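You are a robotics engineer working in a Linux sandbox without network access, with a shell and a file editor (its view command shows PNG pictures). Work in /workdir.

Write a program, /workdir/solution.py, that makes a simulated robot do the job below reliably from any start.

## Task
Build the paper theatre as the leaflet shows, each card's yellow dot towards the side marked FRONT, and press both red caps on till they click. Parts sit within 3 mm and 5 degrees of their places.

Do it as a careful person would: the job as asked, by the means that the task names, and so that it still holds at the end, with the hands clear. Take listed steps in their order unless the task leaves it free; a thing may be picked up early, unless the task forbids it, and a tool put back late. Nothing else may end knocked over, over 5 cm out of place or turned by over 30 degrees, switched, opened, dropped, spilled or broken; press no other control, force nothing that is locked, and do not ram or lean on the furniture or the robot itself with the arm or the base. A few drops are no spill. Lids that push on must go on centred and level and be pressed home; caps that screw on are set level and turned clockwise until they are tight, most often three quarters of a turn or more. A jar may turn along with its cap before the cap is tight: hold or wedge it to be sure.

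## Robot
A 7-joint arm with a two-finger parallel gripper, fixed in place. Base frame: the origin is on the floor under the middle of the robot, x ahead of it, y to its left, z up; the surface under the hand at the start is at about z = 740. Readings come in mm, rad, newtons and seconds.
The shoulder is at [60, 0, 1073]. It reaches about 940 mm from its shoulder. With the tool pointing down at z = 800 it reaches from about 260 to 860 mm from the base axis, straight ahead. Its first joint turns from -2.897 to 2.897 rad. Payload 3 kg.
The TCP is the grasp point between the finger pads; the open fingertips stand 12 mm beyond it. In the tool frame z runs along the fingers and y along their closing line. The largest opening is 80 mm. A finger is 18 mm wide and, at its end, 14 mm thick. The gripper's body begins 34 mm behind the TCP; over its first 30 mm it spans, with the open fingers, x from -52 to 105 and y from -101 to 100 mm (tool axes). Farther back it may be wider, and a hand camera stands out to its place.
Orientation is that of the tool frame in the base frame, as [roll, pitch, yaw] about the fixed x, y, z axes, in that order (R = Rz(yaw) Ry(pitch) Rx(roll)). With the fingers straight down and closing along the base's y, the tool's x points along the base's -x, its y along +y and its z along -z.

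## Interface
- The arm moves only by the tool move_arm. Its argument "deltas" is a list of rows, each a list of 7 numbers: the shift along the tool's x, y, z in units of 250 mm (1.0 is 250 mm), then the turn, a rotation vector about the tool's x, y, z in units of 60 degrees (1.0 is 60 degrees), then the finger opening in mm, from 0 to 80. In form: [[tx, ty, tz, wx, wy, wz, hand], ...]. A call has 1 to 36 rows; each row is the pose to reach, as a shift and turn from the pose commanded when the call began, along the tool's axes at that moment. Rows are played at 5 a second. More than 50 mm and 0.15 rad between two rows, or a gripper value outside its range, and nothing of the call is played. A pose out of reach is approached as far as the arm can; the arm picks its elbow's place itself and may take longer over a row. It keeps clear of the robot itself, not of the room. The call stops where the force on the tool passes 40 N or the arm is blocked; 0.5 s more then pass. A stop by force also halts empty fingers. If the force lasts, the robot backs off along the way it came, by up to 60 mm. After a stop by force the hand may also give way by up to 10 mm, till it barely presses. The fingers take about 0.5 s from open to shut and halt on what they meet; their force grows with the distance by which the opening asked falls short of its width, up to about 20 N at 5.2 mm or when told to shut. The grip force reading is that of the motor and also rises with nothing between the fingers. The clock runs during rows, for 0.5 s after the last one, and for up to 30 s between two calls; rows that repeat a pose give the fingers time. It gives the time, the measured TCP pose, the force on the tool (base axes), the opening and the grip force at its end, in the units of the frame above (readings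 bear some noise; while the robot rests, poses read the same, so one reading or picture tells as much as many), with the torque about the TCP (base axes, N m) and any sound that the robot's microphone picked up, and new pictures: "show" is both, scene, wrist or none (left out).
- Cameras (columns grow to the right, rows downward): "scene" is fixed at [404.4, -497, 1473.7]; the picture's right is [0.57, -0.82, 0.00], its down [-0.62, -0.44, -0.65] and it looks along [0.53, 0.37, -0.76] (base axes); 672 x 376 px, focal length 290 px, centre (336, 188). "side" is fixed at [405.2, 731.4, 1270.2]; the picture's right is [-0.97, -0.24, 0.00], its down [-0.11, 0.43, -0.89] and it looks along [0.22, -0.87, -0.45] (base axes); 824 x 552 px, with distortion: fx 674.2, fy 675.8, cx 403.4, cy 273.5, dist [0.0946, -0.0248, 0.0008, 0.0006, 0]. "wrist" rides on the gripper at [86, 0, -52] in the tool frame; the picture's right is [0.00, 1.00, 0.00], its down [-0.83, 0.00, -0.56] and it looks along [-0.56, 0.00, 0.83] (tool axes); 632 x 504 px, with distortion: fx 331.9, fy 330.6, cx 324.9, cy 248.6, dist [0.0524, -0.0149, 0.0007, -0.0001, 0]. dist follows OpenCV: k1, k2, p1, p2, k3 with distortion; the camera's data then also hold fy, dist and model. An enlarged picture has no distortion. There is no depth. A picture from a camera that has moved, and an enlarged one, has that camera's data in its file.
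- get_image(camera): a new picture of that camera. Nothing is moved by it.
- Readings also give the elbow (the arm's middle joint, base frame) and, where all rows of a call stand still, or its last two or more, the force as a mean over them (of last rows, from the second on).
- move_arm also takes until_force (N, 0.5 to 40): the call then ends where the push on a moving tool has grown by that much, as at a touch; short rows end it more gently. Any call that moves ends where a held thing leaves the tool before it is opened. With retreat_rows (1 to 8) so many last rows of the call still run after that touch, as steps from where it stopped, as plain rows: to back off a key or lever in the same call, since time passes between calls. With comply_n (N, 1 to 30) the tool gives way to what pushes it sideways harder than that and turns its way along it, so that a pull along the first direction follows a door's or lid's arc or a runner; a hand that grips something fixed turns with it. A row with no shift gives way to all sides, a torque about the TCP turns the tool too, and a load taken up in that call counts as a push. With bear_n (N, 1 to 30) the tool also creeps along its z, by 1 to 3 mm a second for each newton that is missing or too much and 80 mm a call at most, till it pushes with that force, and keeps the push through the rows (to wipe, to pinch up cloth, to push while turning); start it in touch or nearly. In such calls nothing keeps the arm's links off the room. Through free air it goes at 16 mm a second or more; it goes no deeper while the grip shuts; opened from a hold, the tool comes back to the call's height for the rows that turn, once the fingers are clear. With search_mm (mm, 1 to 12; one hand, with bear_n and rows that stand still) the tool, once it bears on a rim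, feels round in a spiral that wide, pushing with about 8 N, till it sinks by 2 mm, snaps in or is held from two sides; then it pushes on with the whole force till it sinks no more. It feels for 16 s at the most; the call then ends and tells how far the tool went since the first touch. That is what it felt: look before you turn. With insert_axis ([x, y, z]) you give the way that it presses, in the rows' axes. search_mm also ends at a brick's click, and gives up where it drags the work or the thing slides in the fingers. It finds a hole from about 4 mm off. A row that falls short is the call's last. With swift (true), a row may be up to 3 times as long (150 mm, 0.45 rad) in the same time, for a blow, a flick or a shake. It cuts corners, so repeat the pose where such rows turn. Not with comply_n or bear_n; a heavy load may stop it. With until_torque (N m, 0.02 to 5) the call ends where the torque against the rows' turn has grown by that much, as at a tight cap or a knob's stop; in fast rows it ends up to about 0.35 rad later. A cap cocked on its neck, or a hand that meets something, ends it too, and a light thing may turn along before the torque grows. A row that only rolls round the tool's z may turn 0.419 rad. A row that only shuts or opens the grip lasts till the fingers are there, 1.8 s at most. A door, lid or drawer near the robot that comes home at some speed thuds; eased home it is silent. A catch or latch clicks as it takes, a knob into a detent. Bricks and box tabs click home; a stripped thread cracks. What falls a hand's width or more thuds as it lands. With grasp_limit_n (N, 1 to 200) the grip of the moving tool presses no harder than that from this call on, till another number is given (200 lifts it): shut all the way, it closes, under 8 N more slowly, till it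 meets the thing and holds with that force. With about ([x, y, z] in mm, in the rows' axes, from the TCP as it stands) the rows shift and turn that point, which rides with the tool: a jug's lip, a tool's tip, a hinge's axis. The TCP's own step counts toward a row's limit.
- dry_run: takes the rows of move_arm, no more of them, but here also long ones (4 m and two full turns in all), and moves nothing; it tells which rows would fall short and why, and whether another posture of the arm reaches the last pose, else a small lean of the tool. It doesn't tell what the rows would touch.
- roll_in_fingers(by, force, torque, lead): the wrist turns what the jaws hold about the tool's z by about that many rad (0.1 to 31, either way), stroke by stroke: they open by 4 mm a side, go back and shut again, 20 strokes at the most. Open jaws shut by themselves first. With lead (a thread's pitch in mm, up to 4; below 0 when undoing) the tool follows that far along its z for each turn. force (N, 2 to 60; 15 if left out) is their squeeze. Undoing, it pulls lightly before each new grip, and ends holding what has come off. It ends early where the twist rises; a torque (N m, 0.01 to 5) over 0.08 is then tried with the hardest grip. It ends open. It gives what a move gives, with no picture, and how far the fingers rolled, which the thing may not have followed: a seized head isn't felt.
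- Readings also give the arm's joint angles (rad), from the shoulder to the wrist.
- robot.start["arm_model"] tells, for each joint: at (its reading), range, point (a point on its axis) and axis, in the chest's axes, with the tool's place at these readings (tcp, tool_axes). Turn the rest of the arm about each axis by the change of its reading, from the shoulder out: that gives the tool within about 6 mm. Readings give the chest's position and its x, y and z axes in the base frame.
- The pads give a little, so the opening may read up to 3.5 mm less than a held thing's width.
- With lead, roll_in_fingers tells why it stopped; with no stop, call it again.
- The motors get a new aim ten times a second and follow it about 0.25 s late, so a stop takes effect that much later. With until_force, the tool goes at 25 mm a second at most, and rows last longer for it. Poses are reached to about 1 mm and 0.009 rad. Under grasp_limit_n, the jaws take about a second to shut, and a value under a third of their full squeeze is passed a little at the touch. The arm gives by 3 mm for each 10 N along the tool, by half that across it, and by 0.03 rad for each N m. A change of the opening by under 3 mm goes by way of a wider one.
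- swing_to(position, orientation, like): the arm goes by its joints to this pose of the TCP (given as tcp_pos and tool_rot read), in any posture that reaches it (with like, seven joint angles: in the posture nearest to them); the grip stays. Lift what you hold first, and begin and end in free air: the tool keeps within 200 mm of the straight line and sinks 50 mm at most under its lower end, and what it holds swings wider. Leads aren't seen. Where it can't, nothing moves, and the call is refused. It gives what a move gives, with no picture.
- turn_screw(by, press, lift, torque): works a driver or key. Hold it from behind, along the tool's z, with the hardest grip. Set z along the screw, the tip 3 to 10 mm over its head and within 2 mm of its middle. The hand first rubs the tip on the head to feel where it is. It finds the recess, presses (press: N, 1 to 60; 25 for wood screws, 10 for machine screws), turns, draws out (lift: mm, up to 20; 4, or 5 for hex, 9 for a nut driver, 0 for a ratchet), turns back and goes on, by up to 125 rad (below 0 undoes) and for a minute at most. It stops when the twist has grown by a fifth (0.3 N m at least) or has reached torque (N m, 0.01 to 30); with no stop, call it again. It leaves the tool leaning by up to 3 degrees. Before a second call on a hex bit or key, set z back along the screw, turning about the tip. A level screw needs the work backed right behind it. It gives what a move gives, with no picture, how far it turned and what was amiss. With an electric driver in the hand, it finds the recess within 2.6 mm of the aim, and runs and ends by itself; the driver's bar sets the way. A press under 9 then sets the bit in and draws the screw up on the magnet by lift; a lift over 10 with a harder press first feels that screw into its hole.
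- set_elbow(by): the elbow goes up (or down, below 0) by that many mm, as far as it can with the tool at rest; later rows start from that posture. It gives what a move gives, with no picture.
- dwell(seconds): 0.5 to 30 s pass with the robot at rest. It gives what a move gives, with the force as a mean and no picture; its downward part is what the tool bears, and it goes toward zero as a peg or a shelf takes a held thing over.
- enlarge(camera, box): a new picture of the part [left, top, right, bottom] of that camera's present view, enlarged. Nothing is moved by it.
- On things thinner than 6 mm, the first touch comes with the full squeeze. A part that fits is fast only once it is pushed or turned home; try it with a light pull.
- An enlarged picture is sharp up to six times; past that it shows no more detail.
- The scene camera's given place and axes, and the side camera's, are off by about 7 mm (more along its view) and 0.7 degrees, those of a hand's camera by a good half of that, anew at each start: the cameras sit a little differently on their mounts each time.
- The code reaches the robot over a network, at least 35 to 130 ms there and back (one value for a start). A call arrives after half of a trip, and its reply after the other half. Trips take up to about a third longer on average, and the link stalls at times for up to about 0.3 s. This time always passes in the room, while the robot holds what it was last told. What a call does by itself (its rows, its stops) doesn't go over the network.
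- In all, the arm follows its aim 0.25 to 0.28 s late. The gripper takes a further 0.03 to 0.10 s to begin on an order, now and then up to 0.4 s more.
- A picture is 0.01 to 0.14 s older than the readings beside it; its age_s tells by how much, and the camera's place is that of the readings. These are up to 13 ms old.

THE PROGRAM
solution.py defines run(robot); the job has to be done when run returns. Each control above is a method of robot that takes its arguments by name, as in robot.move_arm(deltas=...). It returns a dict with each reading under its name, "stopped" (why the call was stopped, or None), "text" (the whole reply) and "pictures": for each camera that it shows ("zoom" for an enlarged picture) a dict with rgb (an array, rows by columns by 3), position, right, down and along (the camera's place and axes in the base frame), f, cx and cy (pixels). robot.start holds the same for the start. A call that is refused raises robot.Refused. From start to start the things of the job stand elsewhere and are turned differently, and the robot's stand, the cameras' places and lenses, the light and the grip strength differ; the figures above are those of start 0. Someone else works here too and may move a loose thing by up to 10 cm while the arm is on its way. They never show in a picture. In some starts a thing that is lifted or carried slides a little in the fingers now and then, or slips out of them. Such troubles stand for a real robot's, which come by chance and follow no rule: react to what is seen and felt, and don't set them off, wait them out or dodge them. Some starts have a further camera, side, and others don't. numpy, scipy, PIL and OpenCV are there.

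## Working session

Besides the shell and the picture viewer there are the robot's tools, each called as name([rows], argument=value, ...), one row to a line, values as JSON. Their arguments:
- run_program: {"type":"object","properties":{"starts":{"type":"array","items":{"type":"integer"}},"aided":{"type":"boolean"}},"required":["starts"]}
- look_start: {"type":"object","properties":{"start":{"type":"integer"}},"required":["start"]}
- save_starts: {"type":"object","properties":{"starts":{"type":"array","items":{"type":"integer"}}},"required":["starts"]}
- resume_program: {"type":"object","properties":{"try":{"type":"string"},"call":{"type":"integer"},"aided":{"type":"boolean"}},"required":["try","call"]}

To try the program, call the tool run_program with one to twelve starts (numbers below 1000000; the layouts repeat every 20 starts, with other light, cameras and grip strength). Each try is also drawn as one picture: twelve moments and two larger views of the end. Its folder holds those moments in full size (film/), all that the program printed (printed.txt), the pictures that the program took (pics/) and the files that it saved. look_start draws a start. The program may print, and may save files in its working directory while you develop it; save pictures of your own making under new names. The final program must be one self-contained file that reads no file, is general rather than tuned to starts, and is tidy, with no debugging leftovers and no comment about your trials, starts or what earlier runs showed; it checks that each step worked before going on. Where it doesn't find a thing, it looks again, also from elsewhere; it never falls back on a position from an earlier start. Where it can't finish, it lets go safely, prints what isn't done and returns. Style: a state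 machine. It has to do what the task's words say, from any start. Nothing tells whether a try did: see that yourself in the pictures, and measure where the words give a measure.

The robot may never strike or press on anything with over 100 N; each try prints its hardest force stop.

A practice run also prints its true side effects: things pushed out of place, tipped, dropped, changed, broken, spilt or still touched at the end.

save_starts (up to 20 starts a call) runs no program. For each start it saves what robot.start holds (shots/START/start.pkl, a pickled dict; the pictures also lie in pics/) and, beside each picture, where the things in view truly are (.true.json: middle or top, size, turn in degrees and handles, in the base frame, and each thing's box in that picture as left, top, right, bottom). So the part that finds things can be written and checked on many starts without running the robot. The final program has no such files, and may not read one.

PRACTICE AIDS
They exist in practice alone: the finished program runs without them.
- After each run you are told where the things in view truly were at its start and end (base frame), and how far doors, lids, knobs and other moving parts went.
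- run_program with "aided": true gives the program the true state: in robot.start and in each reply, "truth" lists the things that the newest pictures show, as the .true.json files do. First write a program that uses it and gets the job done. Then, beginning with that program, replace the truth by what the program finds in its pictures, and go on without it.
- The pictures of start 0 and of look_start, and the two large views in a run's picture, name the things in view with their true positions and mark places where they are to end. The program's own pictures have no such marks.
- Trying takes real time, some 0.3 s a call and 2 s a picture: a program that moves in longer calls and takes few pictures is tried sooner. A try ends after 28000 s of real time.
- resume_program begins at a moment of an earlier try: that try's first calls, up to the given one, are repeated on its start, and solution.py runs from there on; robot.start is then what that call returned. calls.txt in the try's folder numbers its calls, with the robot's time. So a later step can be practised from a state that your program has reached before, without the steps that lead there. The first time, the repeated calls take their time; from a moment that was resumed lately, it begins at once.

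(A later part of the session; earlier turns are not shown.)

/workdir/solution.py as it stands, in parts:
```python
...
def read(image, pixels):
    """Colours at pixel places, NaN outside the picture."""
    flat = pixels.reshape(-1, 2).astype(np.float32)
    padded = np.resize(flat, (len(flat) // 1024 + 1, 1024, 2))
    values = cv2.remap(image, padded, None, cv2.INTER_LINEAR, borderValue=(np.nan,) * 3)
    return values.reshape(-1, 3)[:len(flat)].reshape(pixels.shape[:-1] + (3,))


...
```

run_program(starts=[200,201,202,203,204,205,206,207,208,209])

```text
start 200: the program ran to its end; ended at 496 s after 235 calls; force stops 0; side effects: none; picture: runs/046_start200/film.png
truly, at the start (base frame, mm): window card middle [636.0, 270.0, 801.0], turned -90.0 degrees; fence card middle [553.0, 135.0, 801.0], turned -90.0 degrees; fir tree card middle [553.0, -195.0, 801.0], turned -90.0 degrees; cottage card middle [638.0, -195.0, 801.0], turned -90.0 degrees; snow hill card middle [553.0, 270.0, 801.0], turned -90.0 degrees; mountain card middle [638.0, 135.0, 801.0], turned -90.0 degrees; cloud card middle [553.0, -330.0, 801.0], turned -90.0 degrees; night sky card middle [638.0, -330.0, 801.0], turned -90.0 degrees; theatre roof middle [730.0, -230.0, 761.0], turned -90.0 degrees; pin cap middle [718.0, 205.0, 759.0], turned 90.0 degrees; pin cap middle [718.0, 140.0, 759.0], turned 90.0 degrees; theatre case middle [628.0, -30.0, 817.0], turned -90.0 degrees; paper theatre board middle [658.0, -30.0, 751.0], turned -90.0 degrees
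truly, at the end (base frame, mm): window card middle [583.0, -30.0, 815.0], turned -90.0 degrees; fence card middle [596.0, -31.0, 815.0], turned -90.0 degrees; fir tree card middle [609.0, -30.0, 815.0], turned -90.0 degrees; cottage card middle [622.0, -30.0, 815.0], turned -90.0 degrees; snow hill card middle [635.0, -29.0, 815.0], turned -90.0 degrees; mountain card middle [648.0, -31.0, 815.0], turned -90.0 degrees; cloud card middle [661.0, -30.0, 815.0], turned -90.0 degrees; night sky card middle [674.0, -29.0, 815.0], turned -90.0 degrees; theatre roof middle [629.0, -29.0, 881.0], turned -90.0 degrees; pin cap middle [628.0, 31.0, 886.0], turned 90.0 degrees; pin cap middle [628.0, -91.0, 886.0], turned 90.0 degrees; theatre case middle [628.0, -30.0, 817.0], turned -90.0 degrees; paper theatre board middle [658.0, -30.0, 751.0], turned -90.0 degrees; paper theatre leaflet middle [924.0, 0.0, 873.0], turned -91.0 degrees
the theatre is built

start 201: the program ran to its end; ended at 515 s after 238 calls; force stops 0; side effects: none; picture: runs/046_start201/film.png
truly, at the start (base frame, mm): window card middle [636.0, 220.0, 801.0], turned -90.0 degrees; fence card middle [553.0, 85.0, 801.0], turned -90.0 degrees; fir tree card middle [553.0, -245.0, 801.0], turned -90.0 degrees; cottage card middle [638.0, -245.0, 801.0], turned -90.0 degrees; snow hill card middle [553.0, 220.0, 801.0], turned -90.0 degrees; mountain card middle [638.0, 85.0, 801.0], turned -90.0 degrees; cloud card middle [553.0, -380.0, 801.0], turned -90.0 degrees; night sky card middle [638.0, -380.0, 801.0], turned -90.0 degrees; theatre roof middle [730.0, -280.0, 761.0], turned -90.0 degrees; pin cap middle [718.0, 155.0, 759.0], turned 90.0 degrees; pin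 cap middle [735.0, 78.0, 759.0], turned 72.0 degrees
truly, at the end (base frame, mm): window card middle [582.0, -79.0, 815.0], turned -90.0 degrees; fence card middle [595.0, -80.0, 815.0], turned -90.0 degrees; fir tree card middle [608.0, -80.0, 815.0], turned -90.0 degrees; cottage card middle [621.0, -79.0, 815.0], turned -90.0 degrees; snow hill card middle [634.0, -79.0, 815.0], turned -90.0 degrees; mountain card middle [647.0, -80.0, 815.0], turned -90.0 degrees; cloud card middle [660.0, -80.0, 815.0], turned -90.0 degrees; night sky card middle [673.0, -80.0, 815.0], turned -90.0 degrees; theatre roof middle [628.0, -80.0, 881.0], turned -90.0 degrees; pin cap middle [627.0, -141.0, 886.0], turned 90.0 degrees; pin cap middle [627.0, -19.0, 886.0], turned 72.0 degrees; theatre case middle [627.0, -80.0, 817.0], turned -90.0 degrees; paper theatre board middle [658.0, -80.0, 751.0], turned -90.0 degrees; paper theatre leaflet middle [925.0, -119.0, 873.0], turned -87.0 degrees
the theatre is built

start 202: the program ran to its end; ended at 503 s after 237 calls; force stops 0; side effects: none; picture: runs/046_start202/film.png
truly, at the start (base frame, mm): window card middle [365.0, 605.0, 801.0], turned -45.0 degrees; fence card middle [402.0, 451.0, 801.0], turned -45.0 degrees; fir tree card middle [635.0, 218.0, 801.0], turned -45.0 degrees; cottage card middle [695.0, 278.0, 801.0], turned -45.0 degrees; snow hill card middle [306.0, 547.0, 801.0], turned -45.0 degrees; mountain card middle [462.0, 511.0, 801.0], turned -45.0 degrees; cloud card middle [730.0, 122.0, 801.0], turned -45.0 degrees; night sky card middle [791.0, 182.0, 801.0], turned -45.0 degrees; theatre roof middle [785.0, 318.0, 761.0], turned -45.0 degrees; pin cap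 middle [469.0, 617.0, 759.0], turned 135.0 degrees; pin cap middle [504.0, 572.0, 759.0], turned -64.0 degrees
truly, at the end (base frame, mm): window card middle [540.0, 356.0, 815.0], turned -45.0 degrees; fence card middle [549.0, 364.0, 815.0], turned -45.0 degrees; fir tree card middle [558.0, 373.0, 815.0], turned -45.0 degrees; cottage card middle [566.0, 383.0, 815.0], turned -45.0 degrees; snow hill card middle [576.0, 392.0, 815.0], turned -45.0 degrees; mountain card middle [585.0, 401.0, 815.0], turned -45.0 degrees; cloud card middle [594.0, 411.0, 815.0], turned -45.0 degrees; night sky card middle [604.0, 419.0, 815.0], turned -45.0 degrees; theatre roof middle [572.0, 388.0, 881.0], turned -45.0 degrees; pin cap middle [528.0, 431.0, 886.0], turned 135.0 degrees; pin cap middle [615.0, 345.0, 886.0], turned -7.0 degrees; theatre case middle [572.0, 388.0, 817.0], turned -45.0 degrees; paper theatre board middle [593.0, 409.0, 751.0], turned -45.0 degrees; paper theatre leaflet middle [809.0, 566.0, 873.0], turned -49.0 degrees
the theatre is built

start 203: the program ran to its end; ended at 501 s after 237 calls; force stops 0; side effects: none; picture: runs/046_start203/film.png
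truly, at the start (base frame, mm): window card middle [294.0, 676.0, 801.0], turned -45.0 degrees; fence card middle [331.0, 522.0, 801.0], turned -45.0 degrees; fir tree card middle [564.0, 288.0, 801.0], turned -45.0 degrees; cottage card middle [624.0, 349.0, 801.0], turned -45.0 degrees; snow hill card middle [235.0, 617.0, 801.0], turned -45.0 degrees; mountain card middle [391.0, 582.0, 801.0], turned -45.0 degrees; cloud card middle [660.0, 193.0, 801.0], turned -45.0 degrees; night sky card middle [720.0, 253.0, 801.0], turned -45.0 degrees; theatre roof middle [714.0, 389.0, 761.0], turned -45.0 degrees; pin cap middle [398.0, 688.0, 759.0], turned 135.0 degrees; pin cap middle [438.0, 665.0, 759.0], turned -161.0 degrees; theatre case middle [501.0, 458.0, 817.0], turned -45.0 degrees; paper theatre board middle [522.0, 479.0, 751.0], turned -45.0 degrees
truly, at the end (base frame, mm): window card middle [468.0, 426.0, 815.0], turned -45.0 degrees; fence card middle [477.0, 436.0, 815.0], turned -45.0 degrees; fir tree card middle [487.0, 445.0, 815.0], turned -45.0 degrees; cottage card middle [496.0, 454.0, 815.0], turned -45.0 degrees; snow hill card middle [505.0, 463.0, 815.0], turned -45.0 degrees; mountain card middle [514.0, 472.0, 815.0], turned -45.0 degrees; cloud card middle [524.0, 482.0, 815.0], turned -45.0 degrees; night sky card middle [533.0, 491.0, 815.0], turned -45.0 degrees; theatre roof middle [501.0, 459.0, 881.0], turned -45.0 degrees; pin cap middle [458.0, 502.0, 886.0], turned 135.0 degrees; pin cap middle [544.0, 416.0, 886.0], turned -162.0 degrees; theatre case middle [501.0, 459.0, 817.0], turned -45.0 degrees; paper theatre board middle [522.0, 479.0, 751.0], turned -45.0 degrees; paper theatre leaflet middle [714.0, 631.0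, 873.0], turned -46.0 degrees
the theatre is built

start 204: the program ran to its end; ended at 495 s after 237 calls; force stops 0; side effects: none; picture: runs/046_start204/film.png
truly, at the start (base frame, mm): window card middle [636.0, 170.0, 801.0], turned -90.0 degrees; fence card middle [553.0, 35.0, 801.0], turned -90.0 degrees; fir tree card middle [553.0, -295.0, 801.0], turned -90.0 degrees; cottage card middle [638.0, -295.0, 801.0], turned -90.0 degrees; snow hill card middle [553.0, 170.0, 801.0], turned -90.0 degrees; mountain card middle [638.0, 35.0, 801.0], turned -90.0 degrees; cloud card middle [553.0, -430.0, 801.0], turned -90.0 degrees; night sky card middle [638.0, -430.0, 801.0], turned -90.0 degrees; theatre roof middle [714.0, -412.0, 761.0], turned 93.0 degrees; pin cap middle [718.0, 105.0, 759.0], turned 90.0 degrees; pin cap middle [718.0, 40.0, 759.0], turned 90.0 degrees; theatre case middle [628.0, -130.0, 817.0], turned -90.0 degrees; paper theatre board middle [658.0, -130.0, 751.0], turned -90.0 degrees
truly, at the end (base frame, mm): window card middle [582.0, -129.0, 815.0], turned -90.0 degrees; fence card middle [596.0, -129.0, 815.0], turned -90.0 degrees; fir tree card middle [609.0, -130.0, 815.0], turned -90.0 degrees; cottage card middle [621.0, -129.0, 815.0], turned -90.0 degrees; snow hill card middle [634.0, -129.0, 815.0], turned -90.0 degrees; mountain card middle [647.0, -129.0, 815.0], turned -90.0 degrees; cloud card middle [660.0, -129.0, 815.0], turned -90.0 degrees; night sky card middle [674.0, -129.0, 815.0], turned -90.0 degrees; theatre roof middle [629.0, -129.0, 881.0], turned 90.0 degrees; pin cap middle [628.0, -69.0, 886.0], turned 90.0 degrees; pin cap middle [628.0, -190.0, 886.0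], turned 89.0 degrees; theatre case middle [628.0, -129.0, 817.0], turned -90.0 degrees; paper theatre board middle [658.0, -130.0, 751.0], turned -90.0 degrees; paper theatre leaflet middle [900.0, -118.0, 873.0], turned -90.0 degrees
the theatre is built

start 205: the program ran to its end; ended at 505 s after 237 calls; force stops 0; side effects: none; picture: runs/046_start205/film.png
truly, at the start (base frame, mm): window card middle [636.0, 170.0, 801.0], turned -90.0 degrees; fence card middle [553.0, 35.0, 801.0], turned -90.0 degrees; fir tree card middle [553.0, -295.0, 801.0], turned -90.0 degrees; cottage card middle [638.0, -295.0, 801.0], turned -90.0 degrees; snow hill card middle [553.0, 170.0, 801.0], turned -90.0 degrees; mountain card middle [638.0, 35.0, 801.0], turned -90.0 degrees; cloud card middle [553.0, -430.0, 801.0], turned -90.0 degrees; night sky card middle [638.0, -430.0, 801.0], turned -90.0 degrees; theatre roof middle [730.0, -330.0, 761.0], turned -90.0 degrees; pin cap middle [732.0, 103.0, 759.0], turned 75.0 degrees; pin cap middle [718.0, 40.0, 759.0], turned 90.0 degrees; theatre case middle [628.0, -130.0, 817.0], turned -90.0 degrees; paper theatre board middle [658.0, -130.0, 751.0], turned -90.0 degrees
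truly, at the end (base frame, mm): window card middle [582.0, -129.0, 815.0], turned -90.0 degrees; fence card middle [595.0, -130.0, 815.0], turned -90.0 degrees; fir tree card middle [608.0, -129.0, 815.0], turned -90.0 degrees; cottage card middle [621.0, -130.0, 815.0], turned -90.0 degrees; snow hill card middle [634.0, -130.0, 815.0], turned -90.0 degrees; mountain card middle [647.0, -130.0, 815.0], turned -90.0 degrees; cloud card middle [660.0, -129.0, 815.0], turned -90.0 degrees; night sky card middle [673.0, -130.0, 815.0], turned -90.0 degrees; theatre roof middle [628.0, -130.0, 881.0], turned -90.0 degrees; pin cap middle [628.0, -69.0, 886.0], turned 75.0 degrees; pin cap middle [628.0, -191.0, 886.0], turned 89.0 degrees; theatre case middle [628.0, -130.0, 817.0], turned -90.0 degrees; paper theatre board middle [658.0, -130.0, 751.0], turned -90.0 degrees; paper theatre leaflet middle [912.0, -114.0, 873.0], turned -91.0 degrees
the theatre is built

start 206: the program ran to its end; ended at 497 s after 235 calls; force stops 0; side effects: none; picture: runs/046_start206/film.png
truly, at the start (base frame, mm): window card middle [636.0, 120.0, 801.0], turned -90.0 degrees; fence card middle [553.0, -15.0, 801.0], turned -90.0 degrees; fir tree card middle [553.0, -345.0, 801.0], turned -90.0 degrees; cottage card middle [638.0, -345.0, 801.0], turned -90.0 degrees; snow hill card middle [553.0, 120.0, 801.0], turned -90.0 degrees; mountain card middle [638.0, -15.0, 801.0], turned -90.0 degrees; cloud card middle [553.0, -480.0, 801.0], turned -90.0 degrees; night sky card middle [638.0, -480.0, 801.0], turned -90.0 degrees; theatre roof middle [721.0, -350.0, 761.0], turned -90.0 degrees; pin cap middle [718.0, 55.0, 759.0], turned 90.0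 degrees; pin cap middle [718.0, -10.0, 759.0], turned 90.0 degrees
truly, at the end (base frame, mm): window card middle [582.0, -180.0, 815.0], turned -90.0 degrees; fence card middle [595.0, -181.0, 815.0], turned -90.0 degrees; fir tree card middle [608.0, -181.0, 815.0], turned -90.0 degrees; cottage card middle [621.0, -181.0, 815.0], turned -90.0 degrees; snow hill card middle [634.0, -180.0, 815.0], turned -90.0 degrees; mountain card middle [648.0, -180.0, 815.0], turned -90.0 degrees; cloud card middle [660.0, -181.0, 815.0], turned -90.0 degrees; night sky card middle [673.0, -181.0, 815.0], turned -90.0 degrees; theatre roof middle [627.0, -181.0, 881.0], turned -90.0 degrees; pin cap middle [628.0, -120.0, 886.0], turned 90.0 degrees; pin cap middle [628.0, -241.0, 886.0], turned 90.0 degrees; theatre case middle [628.0, -181.0, 817.0], turned -90.0 degrees; paper theatre board middle [658.0, -180.0, 751.0], turned -90.0 degrees; paper theatre leaflet middle [907.0, -182.0, 873.0], turned -88.0 degrees
the theatre is built

start 207: the program ran to its end; ended at 519 s after 236 calls; force stops 0; side effects: none; picture: runs/046_start207/film.png
truly, at the start (base frame, mm): window card middle [330.0, 641.0, 801.0], turned -45.0 degrees; fence card middle [366.0, 486.0, 801.0], turned -45.0 degrees; fir tree card middle [600.0, 253.0, 801.0], turned -45.0 degrees; cottage card middle [660.0, 313.0, 801.0], turned -45.0 degrees; snow hill card middle [271.0, 582.0, 801.0], turned -45.0 degrees; mountain card middle [426.0, 547.0, 801.0], turned -45.0 degrees; cloud card middle [695.0, 158.0, 801.0], turned -45.0 degrees; night sky card middle [755.0, 218.0, 801.0], turned -45.0 degrees; theatre roof middle [750.0, 354.0, 761.0], turned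 -45.0 degrees; pin cap middle [433.0, 653.0, 759.0], turned 135.0 degrees; pin cap middle [451.0, 608.0, 759.0], turned -67.0 degrees; theatre case middle [536.0, 423.0, 817.0], turned -45.0 degrees
truly, at the end (base frame, mm): window card middle [504.0, 391.0, 815.0], turned -45.0 degrees; fence card middle [514.0, 400.0, 815.0], turned -45.0 degrees; fir tree card middle [522.0, 409.0, 815.0], turned -45.0 degrees; cottage card middle [532.0, 419.0, 815.0], turned -45.0 degrees; snow hill card middle [541.0, 428.0, 815.0], turned -45.0 degrees; mountain card middle [550.0, 437.0, 815.0], turned -45.0 degrees; cloud card middle [559.0, 447.0, 815.0], turned -45.0 degrees; night sky card middle [569.0, 455.0, 815.0], turned -45.0 degrees; theatre roof middle [537.0, 424.0, 881.0], turned -45.0 degrees; pin cap middle [493.0, 466.0, 886.0], turned 135.0 degrees; pin cap middle [579.0, 380.0, 886.0], turned -67.0 degrees; theatre case middle [536.0, 423.0, 817.0], turned -45.0 degrees; paper theatre board middle [557.0, 444.0, 751.0], turned -45.0 degrees; paper theatre leaflet middle [765.0, 614.0, 873.0], turned -48.0 degrees
the theatre is built

start 208: the program ran to its end; ended at 539 s after 242 calls; force stops 0; side effects: none; picture: runs/046_start208/film.png
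truly, at the start (base frame, mm): window card middle [330.0, 641.0, 801.0], turned -45.0 degrees; fence card middle [366.0, 486.0, 801.0], turned -45.0 degrees; fir tree card middle [600.0, 253.0, 801.0], turned -45.0 degrees; cottage card middle [660.0, 313.0, 801.0], turned -45.0 degrees; snow hill card middle [271.0, 582.0, 801.0], turned -45.0 degrees; mountain card middle [426.0, 547.0, 801.0], turned -45.0 degrees; cloud card middle [695.0, 158.0, 801.0], turned -45.0 degrees; night sky card middle [755.0, 218.0, 801.0], turned -45.0 degrees; theatre roof middle [750.0, 354.0, 761.0], turned -45.0 degrees; pin cap middle [433.0, 653.0, 759.0], turned 135.0 degrees; pin cap middle [479.0, 607.0, 759.0], turned 135.0 degrees; theatre case middle [536.0, 423.0, 817.0], turned -45.0 degrees; paper theatre board middle [557.0, 444.0, 751.0], turned -45.0 degrees
truly, at the end (base frame, mm): window card middle [504.0, 391.0, 815.0], turned -45.0 degrees; fence card middle [513.0, 399.0, 815.0], turned -45.0 degrees; fir tree card middle [523.0, 409.0, 815.0], turned -45.0 degrees; cottage card middle [531.0, 418.0, 815.0], turned -45.0 degrees; snow hill card middle [541.0, 427.0, 815.0], turned -45.0 degrees; mountain card middle [550.0, 436.0, 815.0], turned -45.0 degrees; cloud card middle [559.0, 447.0, 815.0], turned -45.0 degrees; night sky card middle [569.0, 455.0, 815.0], turned -45.0 degrees; theatre roof middle [537.0, 423.0, 881.0], turned -45.0 degrees; pin cap middle [493.0, 466.0, 886.0], turned 136.0 degrees; pin cap middle [579.0, 380.0, 886.0], turned 132.0 degrees; theatre case middle [536.0, 423.0, 817.0], turned -45.0 degrees; paper theatre board middle [557.0, 444.0, 751.0], turned -45.0 degrees; paper theatre leaflet middle [740.0, 630.0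, 873.0], turned -48.0 degrees
fence card: it stopped 4 mm short of its seat
the theatre is built

start 209: the program ran to its end; ended at 515 s after 243 calls; force stops 0; side effects: none; picture: runs/046_start209/film.png
truly, at the start (base frame, mm): window card middle [330.0, 641.0, 801.0], turned -45.0 degrees; fence card middle [366.0, 486.0, 801.0], turned -45.0 degrees; fir tree card middle [600.0, 253.0, 801.0], turned -45.0 degrees; cottage card middle [660.0, 313.0, 801.0], turned -45.0 degrees; snow hill card middle [271.0, 582.0, 801.0], turned -45.0 degrees; mountain card middle [426.0, 547.0, 801.0], turned -45.0 degrees; cloud card middle [695.0, 158.0, 801.0], turned -45.0 degrees; night sky card middle [755.0, 218.0, 801.0], turned -45.0 degrees; theatre roof middle [750.0, 354.0, 761.0], turned -45.0 degrees; pin cap middle [433.0, 653.0, 759.0], turned 135.0 degrees; pin cap middle [479.0, 607.0, 759.0], turned 135.0 degrees; theatre case middle [536.0, 423.0, 817.0], turned -45.0 degrees
truly, at the end (base frame, mm): window card middle [504.0, 391.0, 815.0], turned -45.0 degrees; fence card middle [514.0, 400.0, 815.0], turned -45.0 degrees; fir tree card middle [523.0, 409.0, 815.0], turned -45.0 degrees; cottage card middle [532.0, 418.0, 815.0], turned -45.0 degrees; snow hill card middle [541.0, 428.0, 815.0], turned -45.0 degrees; mountain card middle [550.0, 437.0, 815.0], turned -45.0 degrees; cloud card middle [560.0, 446.0, 815.0], turned -45.0 degrees; night sky card middle [569.0, 455.0, 815.0], turned -45.0 degrees; theatre roof middle [537.0, 424.0, 881.0], turned -45.0 degrees; pin cap middle [494.0, 466.0, 886.0], turned 135.0 degrees; pin cap middle [580.0, 380.0, 886.0], turned 133.0 degrees; theatre case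 middle [537.0, 423.0, 817.0], turned -45.0 degrees; paper theatre board middle [557.0, 444.0, 751.0], turned -45.0 degrees; paper theatre leaflet middle [731.0, 657.0, 873.0], turned -45.0 degrees
the theatre is built
```

run_program(starts=[210,211,212,213,214,215,216,217,218,219])

```text
start 210: the program ran to its end; ended at 528 s after 237 calls; force stops 0; side effects: none; picture: runs/047_start210/film.png
truly, at the start (base frame, mm): window card middle [636.0, 270.0, 801.0], turned -90.0 degrees; fence card middle [553.0, 135.0, 801.0], turned -90.0 degrees; fir tree card middle [553.0, -195.0, 801.0], turned -90.0 degrees; cottage card middle [638.0, -195.0, 801.0], turned -90.0 degrees; snow hill card middle [553.0, 270.0, 801.0], turned -90.0 degrees; mountain card middle [638.0, 135.0, 801.0], turned -90.0 degrees; cloud card middle [553.0, -330.0, 801.0], turned -90.0 degrees; night sky card middle [638.0, -330.0, 801.0], turned -90.0 degrees; theatre roof middle [730.0, -230.0, 761.0], turned -90.0 degrees; pin cap middle [718.0, 205.0, 759.0], turned 90.0 degrees; pin cap middle [723.0, 154.0, 759.0], turned 96.0 degrees
truly, at the end (base frame, mm): window card middle [583.0, -30.0, 815.0], turned -90.0 degrees; fence card middle [595.0, -30.0, 815.0], turned -90.0 degrees; fir tree card middle [608.0, -30.0, 815.0], turned -90.0 degrees; cottage card middle [622.0, -30.0, 815.0], turned -90.0 degrees; snow hill card middle [635.0, -30.0, 815.0], turned -90.0 degrees; mountain card middle [647.0, -30.0, 815.0], turned -90.0 degrees; cloud card middle [661.0, -30.0, 815.0], turned -90.0 degrees; night sky card middle [674.0, -30.0, 815.0], turned -90.0 degrees; theatre roof middle [629.0, -30.0, 881.0], turned -90.0 degrees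; pin cap middle [629.0, 31.0, 886.0], turned 90.0 degrees; pin cap middle [628.0, -90.0, 886.0], turned 66.0 degrees; theatre case middle [628.0, -30.0, 817.0], turned -90.0 degrees; paper theatre board middle [658.0, -30.0, 751.0], turned -90.0 degrees; paper theatre leaflet middle [919.0, -54.0, 873.0], turned -93.0 degrees
the theatre is built

start 211: the program ran to its end; ended at 503 s after 236 calls; force stops 0; side effects: none; picture: runs/047_start211/film.png
truly, at the start (base frame, mm): window card middle [636.0, 220.0, 801.0], turned -90.0 degrees; fence card middle [553.0, 85.0, 801.0], turned -90.0 degrees; fir tree card middle [553.0, -245.0, 801.0], turned -90.0 degrees; cottage card middle [638.0, -245.0, 801.0], turned -90.0 degrees; snow hill card middle [553.0, 220.0, 801.0], turned -90.0 degrees; mountain card middle [638.0, 85.0, 801.0], turned -90.0 degrees; cloud card middle [553.0, -380.0, 801.0], turned -90.0 degrees; night sky card middle [638.0, -380.0, 801.0], turned -90.0 degrees; theatre roof middle [730.0, -280.0, 761.0], turned -90.0 degrees; pin cap middle [712.0, 166.0, 759.0], turned -119.0 degrees; pin cap middle [718.0, 90.0, 759.0], turned 90.0 degrees; theatre case middle [628.0, -80.0, 817.0], turned -90.0 degrees
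truly, at the end (base frame, mm): window card middle [583.0, -81.0, 815.0], turned -90.0 degrees; fence card middle [596.0, -81.0, 815.0], turned -90.0 degrees; fir tree card middle [609.0, -81.0, 815.0], turned -90.0 degrees; cottage card middle [622.0, -81.0, 815.0], turned -90.0 degrees; snow hill card middle [635.0, -81.0, 815.0], turned -90.0 degrees; mountain card middle [648.0, -80.0, 815.0], turned -90.0 degrees; cloud card middle [661.0, -81.0, 815.0], turned -90.0 degrees; night sky card middle [674.0, -80.0, 815.0], turned -90.0 degrees; theatre roof middle [629.0, -81.0, 881.0], turned -90.0 degrees; pin cap middle [629.0, -141.0, 886.0], turned -60.0 degrees; pin cap middle [629.0, -20.0, 886.0], turned 89.0 degrees; theatre case middle [629.0, -80.0, 817.0], turned -90.0 degrees; paper theatre board middle [658.0, -80.0, 751.0], turned -90.0 degrees; paper theatre leaflet middle [920.0, -138.0, 873.0], turned -90.0 degrees
the theatre is built

start 212: the program ran to its end; ended at 503 s after 236 calls; force stops 0; side effects: none; picture: runs/047_start212/film.png
truly, at the start (base frame, mm): window card middle [294.0, 676.0, 801.0], turned -45.0 degrees; fence card middle [331.0, 522.0, 801.0], turned -45.0 degrees; fir tree card middle [564.0, 288.0, 801.0], turned -45.0 degrees; cottage card middle [624.0, 349.0, 801.0], turned -45.0 degrees; snow hill card middle [235.0, 617.0, 801.0], turned -45.0 degrees; mountain card middle [391.0, 582.0, 801.0], turned -45.0 degrees; cloud card middle [660.0, 193.0, 801.0], turned -45.0 degrees; night sky card middle [720.0, 253.0, 801.0], turned -45.0 degrees; theatre roof middle [714.0, 389.0, 761.0], turned -45.0 degrees; pin cap middle [413.0, 675.0, 759.0], turned -31.0 degrees;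 pin cap middle [444.0, 642.0, 759.0], turned 135.0 degrees
truly, at the end (base frame, mm): window card middle [469.0, 426.0, 815.0], turned -45.0 degrees; fence card middle [478.0, 435.0, 815.0], turned -45.0 degrees; fir tree card middle [487.0, 445.0, 815.0], turned -45.0 degrees; cottage card middle [496.0, 454.0, 815.0], turned -45.0 degrees; snow hill card middle [506.0, 462.0, 815.0], turned -45.0 degrees; mountain card middle [515.0, 472.0, 815.0], turned -45.0 degrees; cloud card middle [524.0, 481.0, 815.0], turned -45.0 degrees; night sky card middle [534.0, 490.0, 815.0], turned -45.0 degrees; theatre roof middle [502.0, 459.0, 881.0], turned -45.0 degrees; pin cap middle [544.0, 415.0, 886.0], turned -91.0 degrees; pin cap middle [458.0, 501.0, 886.0], turned 134.0 degrees; theatre case middle [501.0, 458.0, 817.0], turned -45.0 degrees; paper theatre board middle [522.0, 479.0, 751.0], turned -45.0 degrees; paper theatre leaflet middle [740.0, 627.0, 873.0], turned -50.0 degrees
the theatre is built

start 213: the program ran to its end; ended at 499 s after 236 calls; force stops 0; side effects: none; picture: runs/047_start213/film.png
truly, at the start (base frame, mm): window card middle [636.0, 320.0, 801.0], turned -90.0 degrees; fence card middle [553.0, 185.0, 801.0], turned -90.0 degrees; fir tree card middle [553.0, -145.0, 801.0], turned -90.0 degrees; cottage card middle [638.0, -145.0, 801.0], turned -90.0 degrees; snow hill card middle [553.0, 320.0, 801.0], turned -90.0 degrees; mountain card middle [638.0, 185.0, 801.0], turned -90.0 degrees; cloud card middle [553.0, -280.0, 801.0], turned -90.0 degrees; night sky card middle [638.0, -280.0, 801.0], turned -90.0 degrees; theatre roof middle [730.0, -180.0, 761.0], turned -90.0 degrees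; pin cap middle [709.0, 268.0, 759.0], turned -13.0 degrees; pin cap middle [718.0, 190.0, 759.0], turned 90.0 degrees
truly, at the end (base frame, mm): window card middle [583.0, 20.0, 815.0], turned -90.0 degrees; fence card middle [596.0, 20.0, 815.0], turned -90.0 degrees; fir tree card middle [609.0, 19.0, 815.0], turned -90.0 degrees; cottage card middle [622.0, 20.0, 815.0], turned -90.0 degrees; snow hill card middle [635.0, 19.0, 815.0], turned -90.0 degrees; mountain card middle [648.0, 19.0, 815.0], turned -90.0 degrees; cloud card middle [661.0, 20.0, 815.0], turned -90.0 degrees; night sky card middle [674.0, 20.0, 815.0], turned -90.0 degrees; theatre roof middle [629.0, 20.0, 881.0], turned -90.0 degrees; pin cap middle [629.0, -41.0, 886.0], turned 18.0 degrees; pin cap middle [628.0, 81.0, 886.0], turned 90.0 degrees; theatre case middle [629.0, 20.0, 817.0], turned -90.0 degrees; paper theatre board middle [658.0, 20.0, 751.0], turned -90.0 degrees; paper theatre leaflet middle [922.0, -35.0, 873.0], turned -89.0 degrees
the theatre is built

start 214: the program ran to its end; ended at 521 s after 241 calls; force stops 0; side effects: none; picture: runs/047_start214/film.png
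truly, at the start (base frame, mm): window card middle [436.0, 605.0, 801.0], turned -45.0 degrees; fence card middle [472.0, 451.0, 801.0], turned -45.0 degrees; fir tree card middle [706.0, 218.0, 801.0], turned -45.0 degrees; cottage card middle [766.0, 278.0, 801.0], turned -45.0 degrees; snow hill card middle [377.0, 547.0, 801.0], turned -45.0 degrees; mountain card middle [532.0, 511.0, 801.0], turned -45.0 degrees; cloud card middle [801.0, 122.0, 801.0], turned -45.0 degrees; night sky card middle [861.0, 182.0, 801.0], turned -45.0 degrees; theatre roof middle [856.0, 318.0, 761.0], turned -45.0 degrees; pin cap middle [556.0, 614.0, 759.0], turned 171.0 degrees; pin cap middle [585.0, 571.0, 759.0], turned 135.0 degrees
truly, at the end (base frame, mm): window card middle [609.0, 356.0, 815.0], turned -45.0 degrees; fence card middle [619.0, 365.0, 815.0], turned -45.0 degrees; fir tree card middle [628.0, 374.0, 815.0], turned -45.0 degrees; cottage card middle [637.0, 383.0, 815.0], turned -45.0 degrees; snow hill card middle [647.0, 392.0, 815.0], turned -45.0 degrees; mountain card middle [655.0, 402.0, 815.0], turned -45.0 degrees; cloud card middle [665.0, 411.0, 815.0], turned -45.0 degrees; night sky card middle [674.0, 420.0, 815.0], turned -45.0 degrees; theatre roof middle [642.0, 389.0, 881.0], turned -45.0 degrees; pin cap middle [685.0, 345.0, 886.0], turned 171.0 degrees; pin cap middle [599.0, 431.0, 886.0], turned 134.0 degrees; theatre case middle [642.0, 388.0, 817.0], turned -45.0 degrees; paper theatre board middle [663.0, 409.0, 751.0], turned -45.0 degrees; paper theatre leaflet middle [879.0, 570.0, 873.0], turned -47.0 degrees
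the theatre is built

start 215: the program ran to its end; ended at 498 s after 238 calls; force stops 0; side effects: none; picture: runs/047_start215/film.png
truly, at the start (base frame, mm): window card middle [636.0, 220.0, 801.0], turned -90.0 degrees; fence card middle [553.0, 85.0, 801.0], turned -90.0 degrees; fir tree card middle [553.0, -245.0, 801.0], turned -90.0 degrees; cottage card middle [638.0, -245.0, 801.0], turned -90.0 degrees; snow hill card middle [553.0, 220.0, 801.0], turned -90.0 degrees; mountain card middle [638.0, 85.0, 801.0], turned -90.0 degrees; cloud card middle [553.0, -380.0, 801.0], turned -90.0 degrees; night sky card middle [638.0, -380.0, 801.0], turned -90.0 degrees; theatre roof middle [730.0, -280.0, 761.0], turned -90.0 degrees; pin cap middle [732.0, 142.0, 759.0], turned -142.0 degrees; pin cap middle [718.0, 90.0, 759.0], turned 90.0 degrees; theatre case middle [628.0, -80.0, 817.0], turned -90.0 degrees
truly, at the end (base frame, mm): window card middle [583.0, -81.0, 815.0], turned -90.0 degrees; fence card middle [596.0, -81.0, 815.0], turned -90.0 degrees; fir tree card middle [609.0, -81.0, 815.0], turned -90.0 degrees; cottage card middle [622.0, -81.0, 815.0], turned -90.0 degrees; snow hill card middle [635.0, -80.0, 815.0], turned -90.0 degrees; mountain card middle [648.0, -80.0, 815.0], turned -90.0 degrees; cloud card middle [661.0, -80.0, 815.0], turned -90.0 degrees; night sky card middle [674.0, -81.0, 815.0], turned -90.0 degrees; theatre roof middle [629.0, -80.0, 881.0], turned -90.0 degrees; pin cap middle [628.0, -20.0, 886.0], turned -146.0 degrees; pin cap middle [628.0, -141.0, 886.0], turned 89.0 degrees; theatre case middle [628.0, -80.0, 817.0], turned -90.0 degrees; paper theatre board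 middle [658.0, -80.0, 751.0], turned -90.0 degrees; paper theatre leaflet middle [913.0, -80.0, 873.0], turned -89.0 degrees
the theatre is built

start 216: the program ran to its end; ended at 501 s after 236 calls; force stops 0; side effects: none; picture: runs/047_start216/film.png
truly, at the start (base frame, mm): window card middle [636.0, 170.0, 801.0], turned -90.0 degrees; fence card middle [553.0, 35.0, 801.0], turned -90.0 degrees; fir tree card middle [553.0, -295.0, 801.0], turned -90.0 degrees; cottage card middle [638.0, -295.0, 801.0], turned -90.0 degrees; snow hill card middle [553.0, 170.0, 801.0], turned -90.0 degrees; mountain card middle [638.0, 35.0, 801.0], turned -90.0 degrees; cloud card middle [553.0, -430.0, 801.0], turned -90.0 degrees; night sky card middle [638.0, -430.0, 801.0], turned -90.0 degrees; theatre roof middle [730.0, -330.0, 761.0], turned -90.0 degrees; pin cap middle [718.0, 105.0, 759.0], turned 90.0 degrees; pin cap middle [732.0, 65.0, 759.0], turned 100.0 degrees; theatre case middle [628.0, -130.0, 817.0], turned -90.0 degrees
truly, at the end (base frame, mm): window card middle [583.0, -130.0, 815.0], turned -90.0 degrees; fence card middle [596.0, -130.0, 815.0], turned -90.0 degrees; fir tree card middle [609.0, -130.0, 815.0], turned -90.0 degrees; cottage card middle [622.0, -130.0, 815.0], turned -90.0 degrees; snow hill card middle [635.0, -131.0, 815.0], turned -90.0 degrees; mountain card middle [648.0, -130.0, 815.0], turned -90.0 degrees; cloud card middle [661.0, -130.0, 815.0], turned -90.0 degrees; night sky card middle [674.0, -130.0, 815.0], turned -90.0 degrees; theatre roof middle [628.0, -130.0, 881.0], turned -90.0 degrees; pin cap middle [629.0, -69.0, 886.0], turned 123.0 degrees; pin cap middle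 [629.0, -191.0, 886.0], turned 104.0 degrees; theatre case middle [629.0, -130.0, 817.0], turned -90.0 degrees; paper theatre board middle [658.0, -130.0, 751.0], turned -90.0 degrees; paper theatre leaflet middle [907.0, -160.0, 873.0], turned -91.0 degrees
the theatre is built

start 217: the program ran to its end; ended at 510 s after 236 calls; force stops 0; side effects: none; picture: runs/047_start217/film.png
truly, at the start (base frame, mm): window card middle [294.0, 747.0, 801.0], turned -45.0 degrees; fence card middle [331.0, 593.0, 801.0], turned -45.0 degrees; fir tree card middle [564.0, 359.0, 801.0], turned -45.0 degrees; cottage card middle [624.0, 419.0, 801.0], turned -45.0 degrees; snow hill card middle [235.0, 688.0, 801.0], turned -45.0 degrees; mountain card middle [391.0, 653.0, 801.0], turned -45.0 degrees; cloud card middle [660.0, 264.0, 801.0], turned -45.0 degrees; night sky card middle [720.0, 324.0, 801.0], turned -45.0 degrees; theatre roof middle [714.0, 460.0, 761.0], turned -45.0 degrees; pin cap middle [398.0, 759.0, 759.0], turned 135.0 degrees; pin cap middle [462.0, 721.0, 759.0], turned 1.0 degrees; theatre case middle [501.0, 529.0, 817.0], turned -45.0 degrees; paper theatre board middle [522.0, 550.0, 751.0], turned -45.0 degrees
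truly, at the end (base frame, mm): window card middle [468.0, 497.0, 815.0], turned -45.0 degrees; fence card middle [477.0, 506.0, 815.0], turned -45.0 degrees; fir tree card middle [486.0, 515.0, 815.0], turned -45.0 degrees; cottage card middle [495.0, 524.0, 815.0], turned -45.0 degrees; snow hill card middle [505.0, 534.0, 815.0], turned -45.0 degrees; mountain card middle [514.0, 543.0, 815.0], turned -45.0 degrees; cloud card middle [523.0, 552.0, 815.0], turned -45.0 degrees; night sky card middle [533.0, 561.0, 815.0], turned -45.0 degrees; theatre roof middle [501.0, 530.0, 881.0], turned -45.0 degrees; pin cap middle [457.0, 572.0, 886.0], turned 136.0 degrees; pin cap middle [543.0, 486.0, 886.0], turned 29.0 degrees; theatre case middle [500.0, 529.0, 817.0], turned -45.0 degrees; paper theatre board middle [522.0, 550.0, 751.0], turned -45.0 degrees; paper theatre leaflet middle [670.0, 770.0, 873.0], turned -50.0 degrees
the theatre is built

start 218: the program ran to its end; ended at 533 s after 258 calls; force stops 0; side effects: none; picture: runs/047_start218/film.png
truly, at the start (base frame, mm): window card middle [330.0, 711.0, 801.0], turned -45.0 degrees; fence card middle [366.0, 557.0, 801.0], turned -45.0 degrees; fir tree card middle [600.0, 324.0, 801.0], turned -45.0 degrees; cottage card middle [660.0, 384.0, 801.0], turned -45.0 degrees; snow hill card middle [271.0, 653.0, 801.0], turned -45.0 degrees; mountain card middle [426.0, 617.0, 801.0], turned -45.0 degrees; cloud card middle [695.0, 228.0, 801.0], turned -45.0 degrees; night sky card middle [755.0, 288.0, 801.0], turned -45.0 degrees; theatre roof middle [750.0, 424.0, 761.0], turned -45.0 degrees; pin cap middle [420.0, 709.0, 759.0], turned 112.0 degrees; pin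 cap middle [458.0, 684.0, 759.0], turned 178.0 degrees
truly, at the end (base frame, mm): window card middle [504.0, 462.0, 815.0], turned -45.0 degrees; fence card middle [513.0, 471.0, 815.0], turned -45.0 degrees; fir tree card middle [522.0, 480.0, 815.0], turned -46.0 degrees; cottage card middle [531.0, 489.0, 815.0], turned -45.0 degrees; snow hill card middle [540.0, 498.0, 815.0], turned -45.0 degrees; mountain card middle [550.0, 507.0, 815.0], turned -45.0 degrees; cloud card middle [559.0, 517.0, 815.0], turned -45.0 degrees; night sky card middle [569.0, 526.0, 815.0], turned -45.0 degrees; theatre roof middle [536.0, 494.0, 881.0], turned -45.0 degrees; pin cap middle [579.0, 451.0, 886.0], turned 121.0 degrees; pin cap middle [493.0, 537.0, 886.0], turned -178.0 degrees; theatre case middle [536.0, 494.0, 817.0], turned -45.0 degrees; paper theatre board middle [557.0, 515.0, 751.0], turned -45.0 degrees; paper theatre leaflet middle [732.0, 705.0, 873.0], turned -46.0 degrees
roof: it has left the fingers
roof: it is not in its place
left cap: it is not where it was seen
the theatre is built

start 219: the program ran to its end; ended at 501 s after 237 calls; force stops 0; side effects: none; picture: runs/047_start219/film.png
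truly, at the start (base frame, mm): window card middle [636.0, 120.0, 801.0], turned -90.0 degrees; fence card middle [553.0, -15.0, 801.0], turned -90.0 degrees; fir tree card middle [553.0, -345.0, 801.0], turned -90.0 degrees; cottage card middle [638.0, -345.0, 801.0], turned -90.0 degrees; snow hill card middle [553.0, 120.0, 801.0], turned -90.0 degrees; mountain card middle [638.0, -15.0, 801.0], turned -90.0 degrees; cloud card middle [553.0, -480.0, 801.0], turned -90.0 degrees; night sky card middle [638.0, -480.0, 801.0], turned -90.0 degrees; theatre roof middle [730.0, -380.0, 761.0], turned -90.0 degrees; pin cap middle [718.0, 55.0, 759.0], turned 90.0 degrees; pin cap middle [718.0, -10.0, 759.0], turned 90.0 degrees
truly, at the end (base frame, mm): window card middle [583.0, -180.0, 815.0], turned -90.0 degrees; fence card middle [596.0, -180.0, 815.0], turned -90.0 degrees; fir tree card middle [609.0, -180.0, 815.0], turned -90.0 degrees; cottage card middle [622.0, -180.0, 815.0], turned -90.0 degrees; snow hill card middle [635.0, -180.0, 815.0], turned -90.0 degrees; mountain card middle [648.0, -180.0, 815.0], turned -90.0 degrees; cloud card middle [661.0, -180.0, 815.0], turned -90.0 degrees; night sky card middle [674.0, -180.0, 815.0], turned -90.0 degrees; theatre roof middle [629.0, -180.0, 881.0], turned -90.0 degrees; pin cap middle [629.0, -119.0, 886.0], turned 89.0 degrees; pin cap middle [628.0, -240.0, 886.0], turned 88.0 degrees; theatre case middle [628.0, -180.0, 817.0], turned -90.0 degrees; paper theatre board middle [658.0, -180.0, 751.0], turned -90.0 degrees; paper theatre leaflet middle [915.0, -156.0, 873.0], turned -91.0 degrees
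the theatre is built
```

View /workdir/runs/046_start208/film.png

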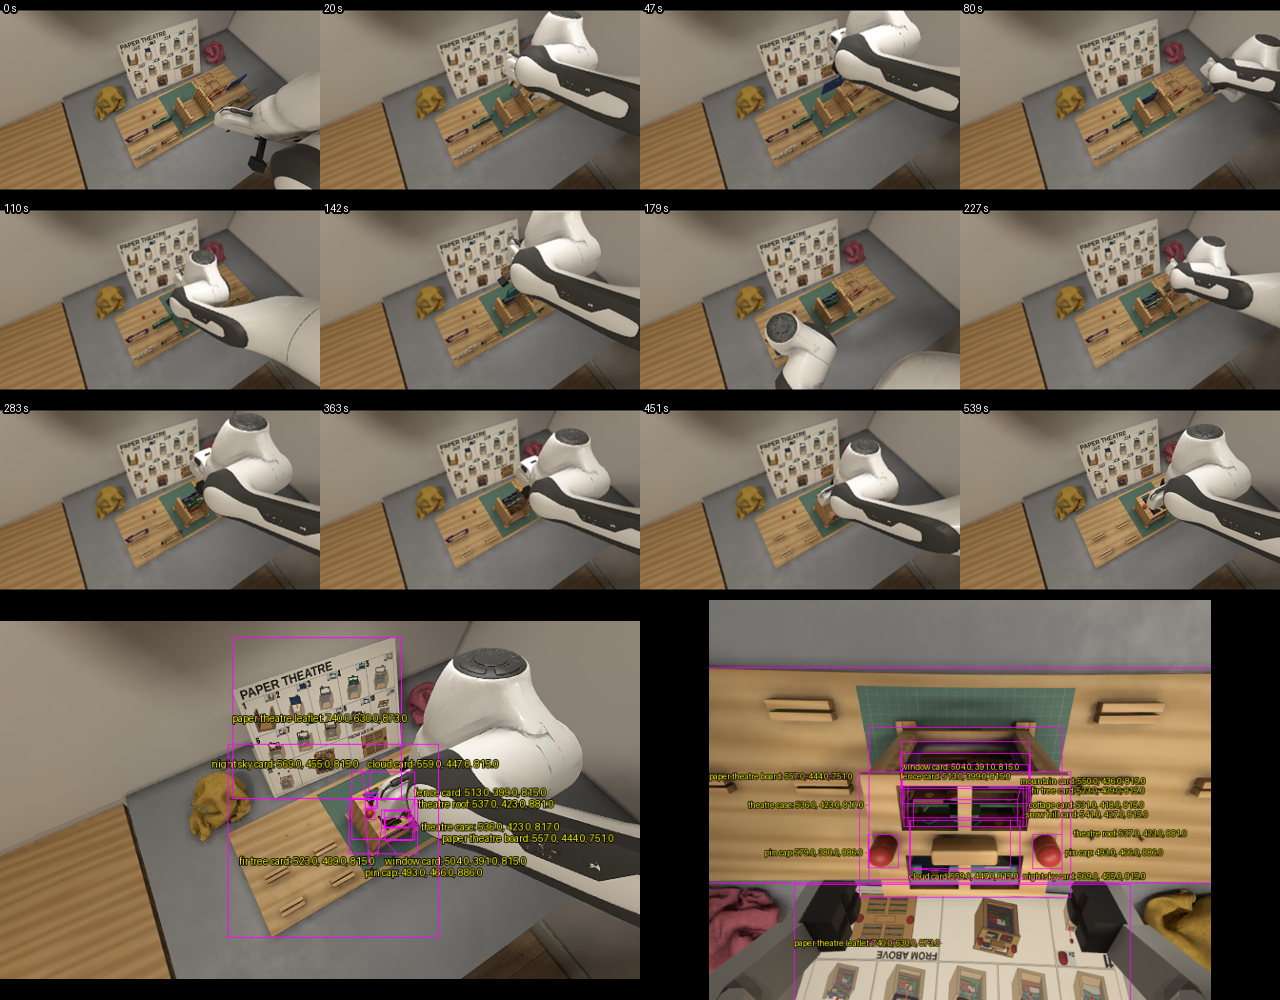

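```bash
cd /workdir && md5sum solution.py && wc -l solution.py && python -c "import ast;ast.parse(open('solution.py').read());print('parses')" && grep -nE "open\(|pickle|truth|imwrite|np\.load|np\.save" solution.py; ls -d runs/046_* runs/047_*; for d in runs/046_* runs/047_*; do echo "== $d"; cat $d/printed.txt | tail -n 12; done
```

```text
26772a33b385d9b7d214ab16ed6aae53  solution.py
1041 solution.py
parses
runs/046_start200
runs/046_start201
runs/046_start202
runs/046_start203
runs/046_start204
runs/046_start205
runs/046_start206
runs/046_start207
runs/046_start208
runs/046_start209
runs/047_start210
runs/047_start211
runs/047_start212
runs/047_start213
runs/047_start214
runs/047_start215
runs/047_start216
runs/047_start217
runs/047_start218
runs/047_start219
== runs/046_start200
the theatre is built
== runs/046_start201
the theatre is built
== runs/046_start202
the theatre is built
== runs/046_start203
the theatre is built
== runs/046_start204
the theatre is built
== runs/046_start205
the theatre is built
== runs/046_start206
the theatre is built
== runs/046_start207
the theatre is built
== runs/046_start208
fence card: it stopped 4 mm short of its seat
the theatre is built
== runs/046_start209
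the theatre is built
== runs/047_start210
the theatre is built
== runs/047_start211
the theatre is built
== runs/047_start212
the theatre is built
== runs/047_start213
the theatre is built
== runs/047_start214
the theatre is built
== runs/047_start215
the theatre is built
== runs/047_start216
the theatre is built
== runs/047_start217
the theatre is built
== runs/047_start218
roof: it has left the fingers
roof: it is not in its place
left cap: it is not where it was seen
the theatre is built
== runs/047_start219
the theatre is built
```

View /workdir/runs/047_start218/film.png

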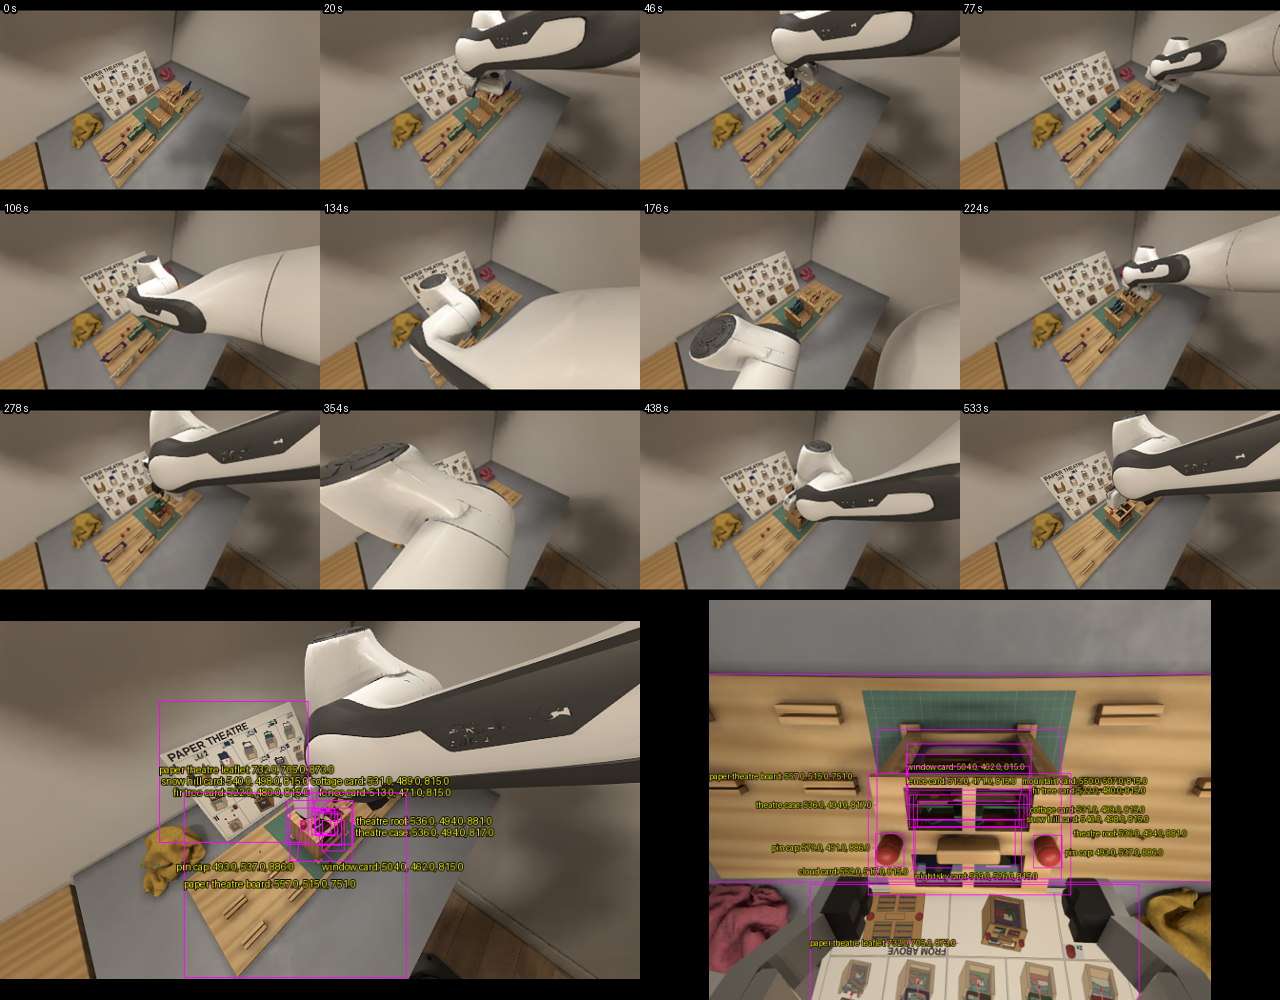

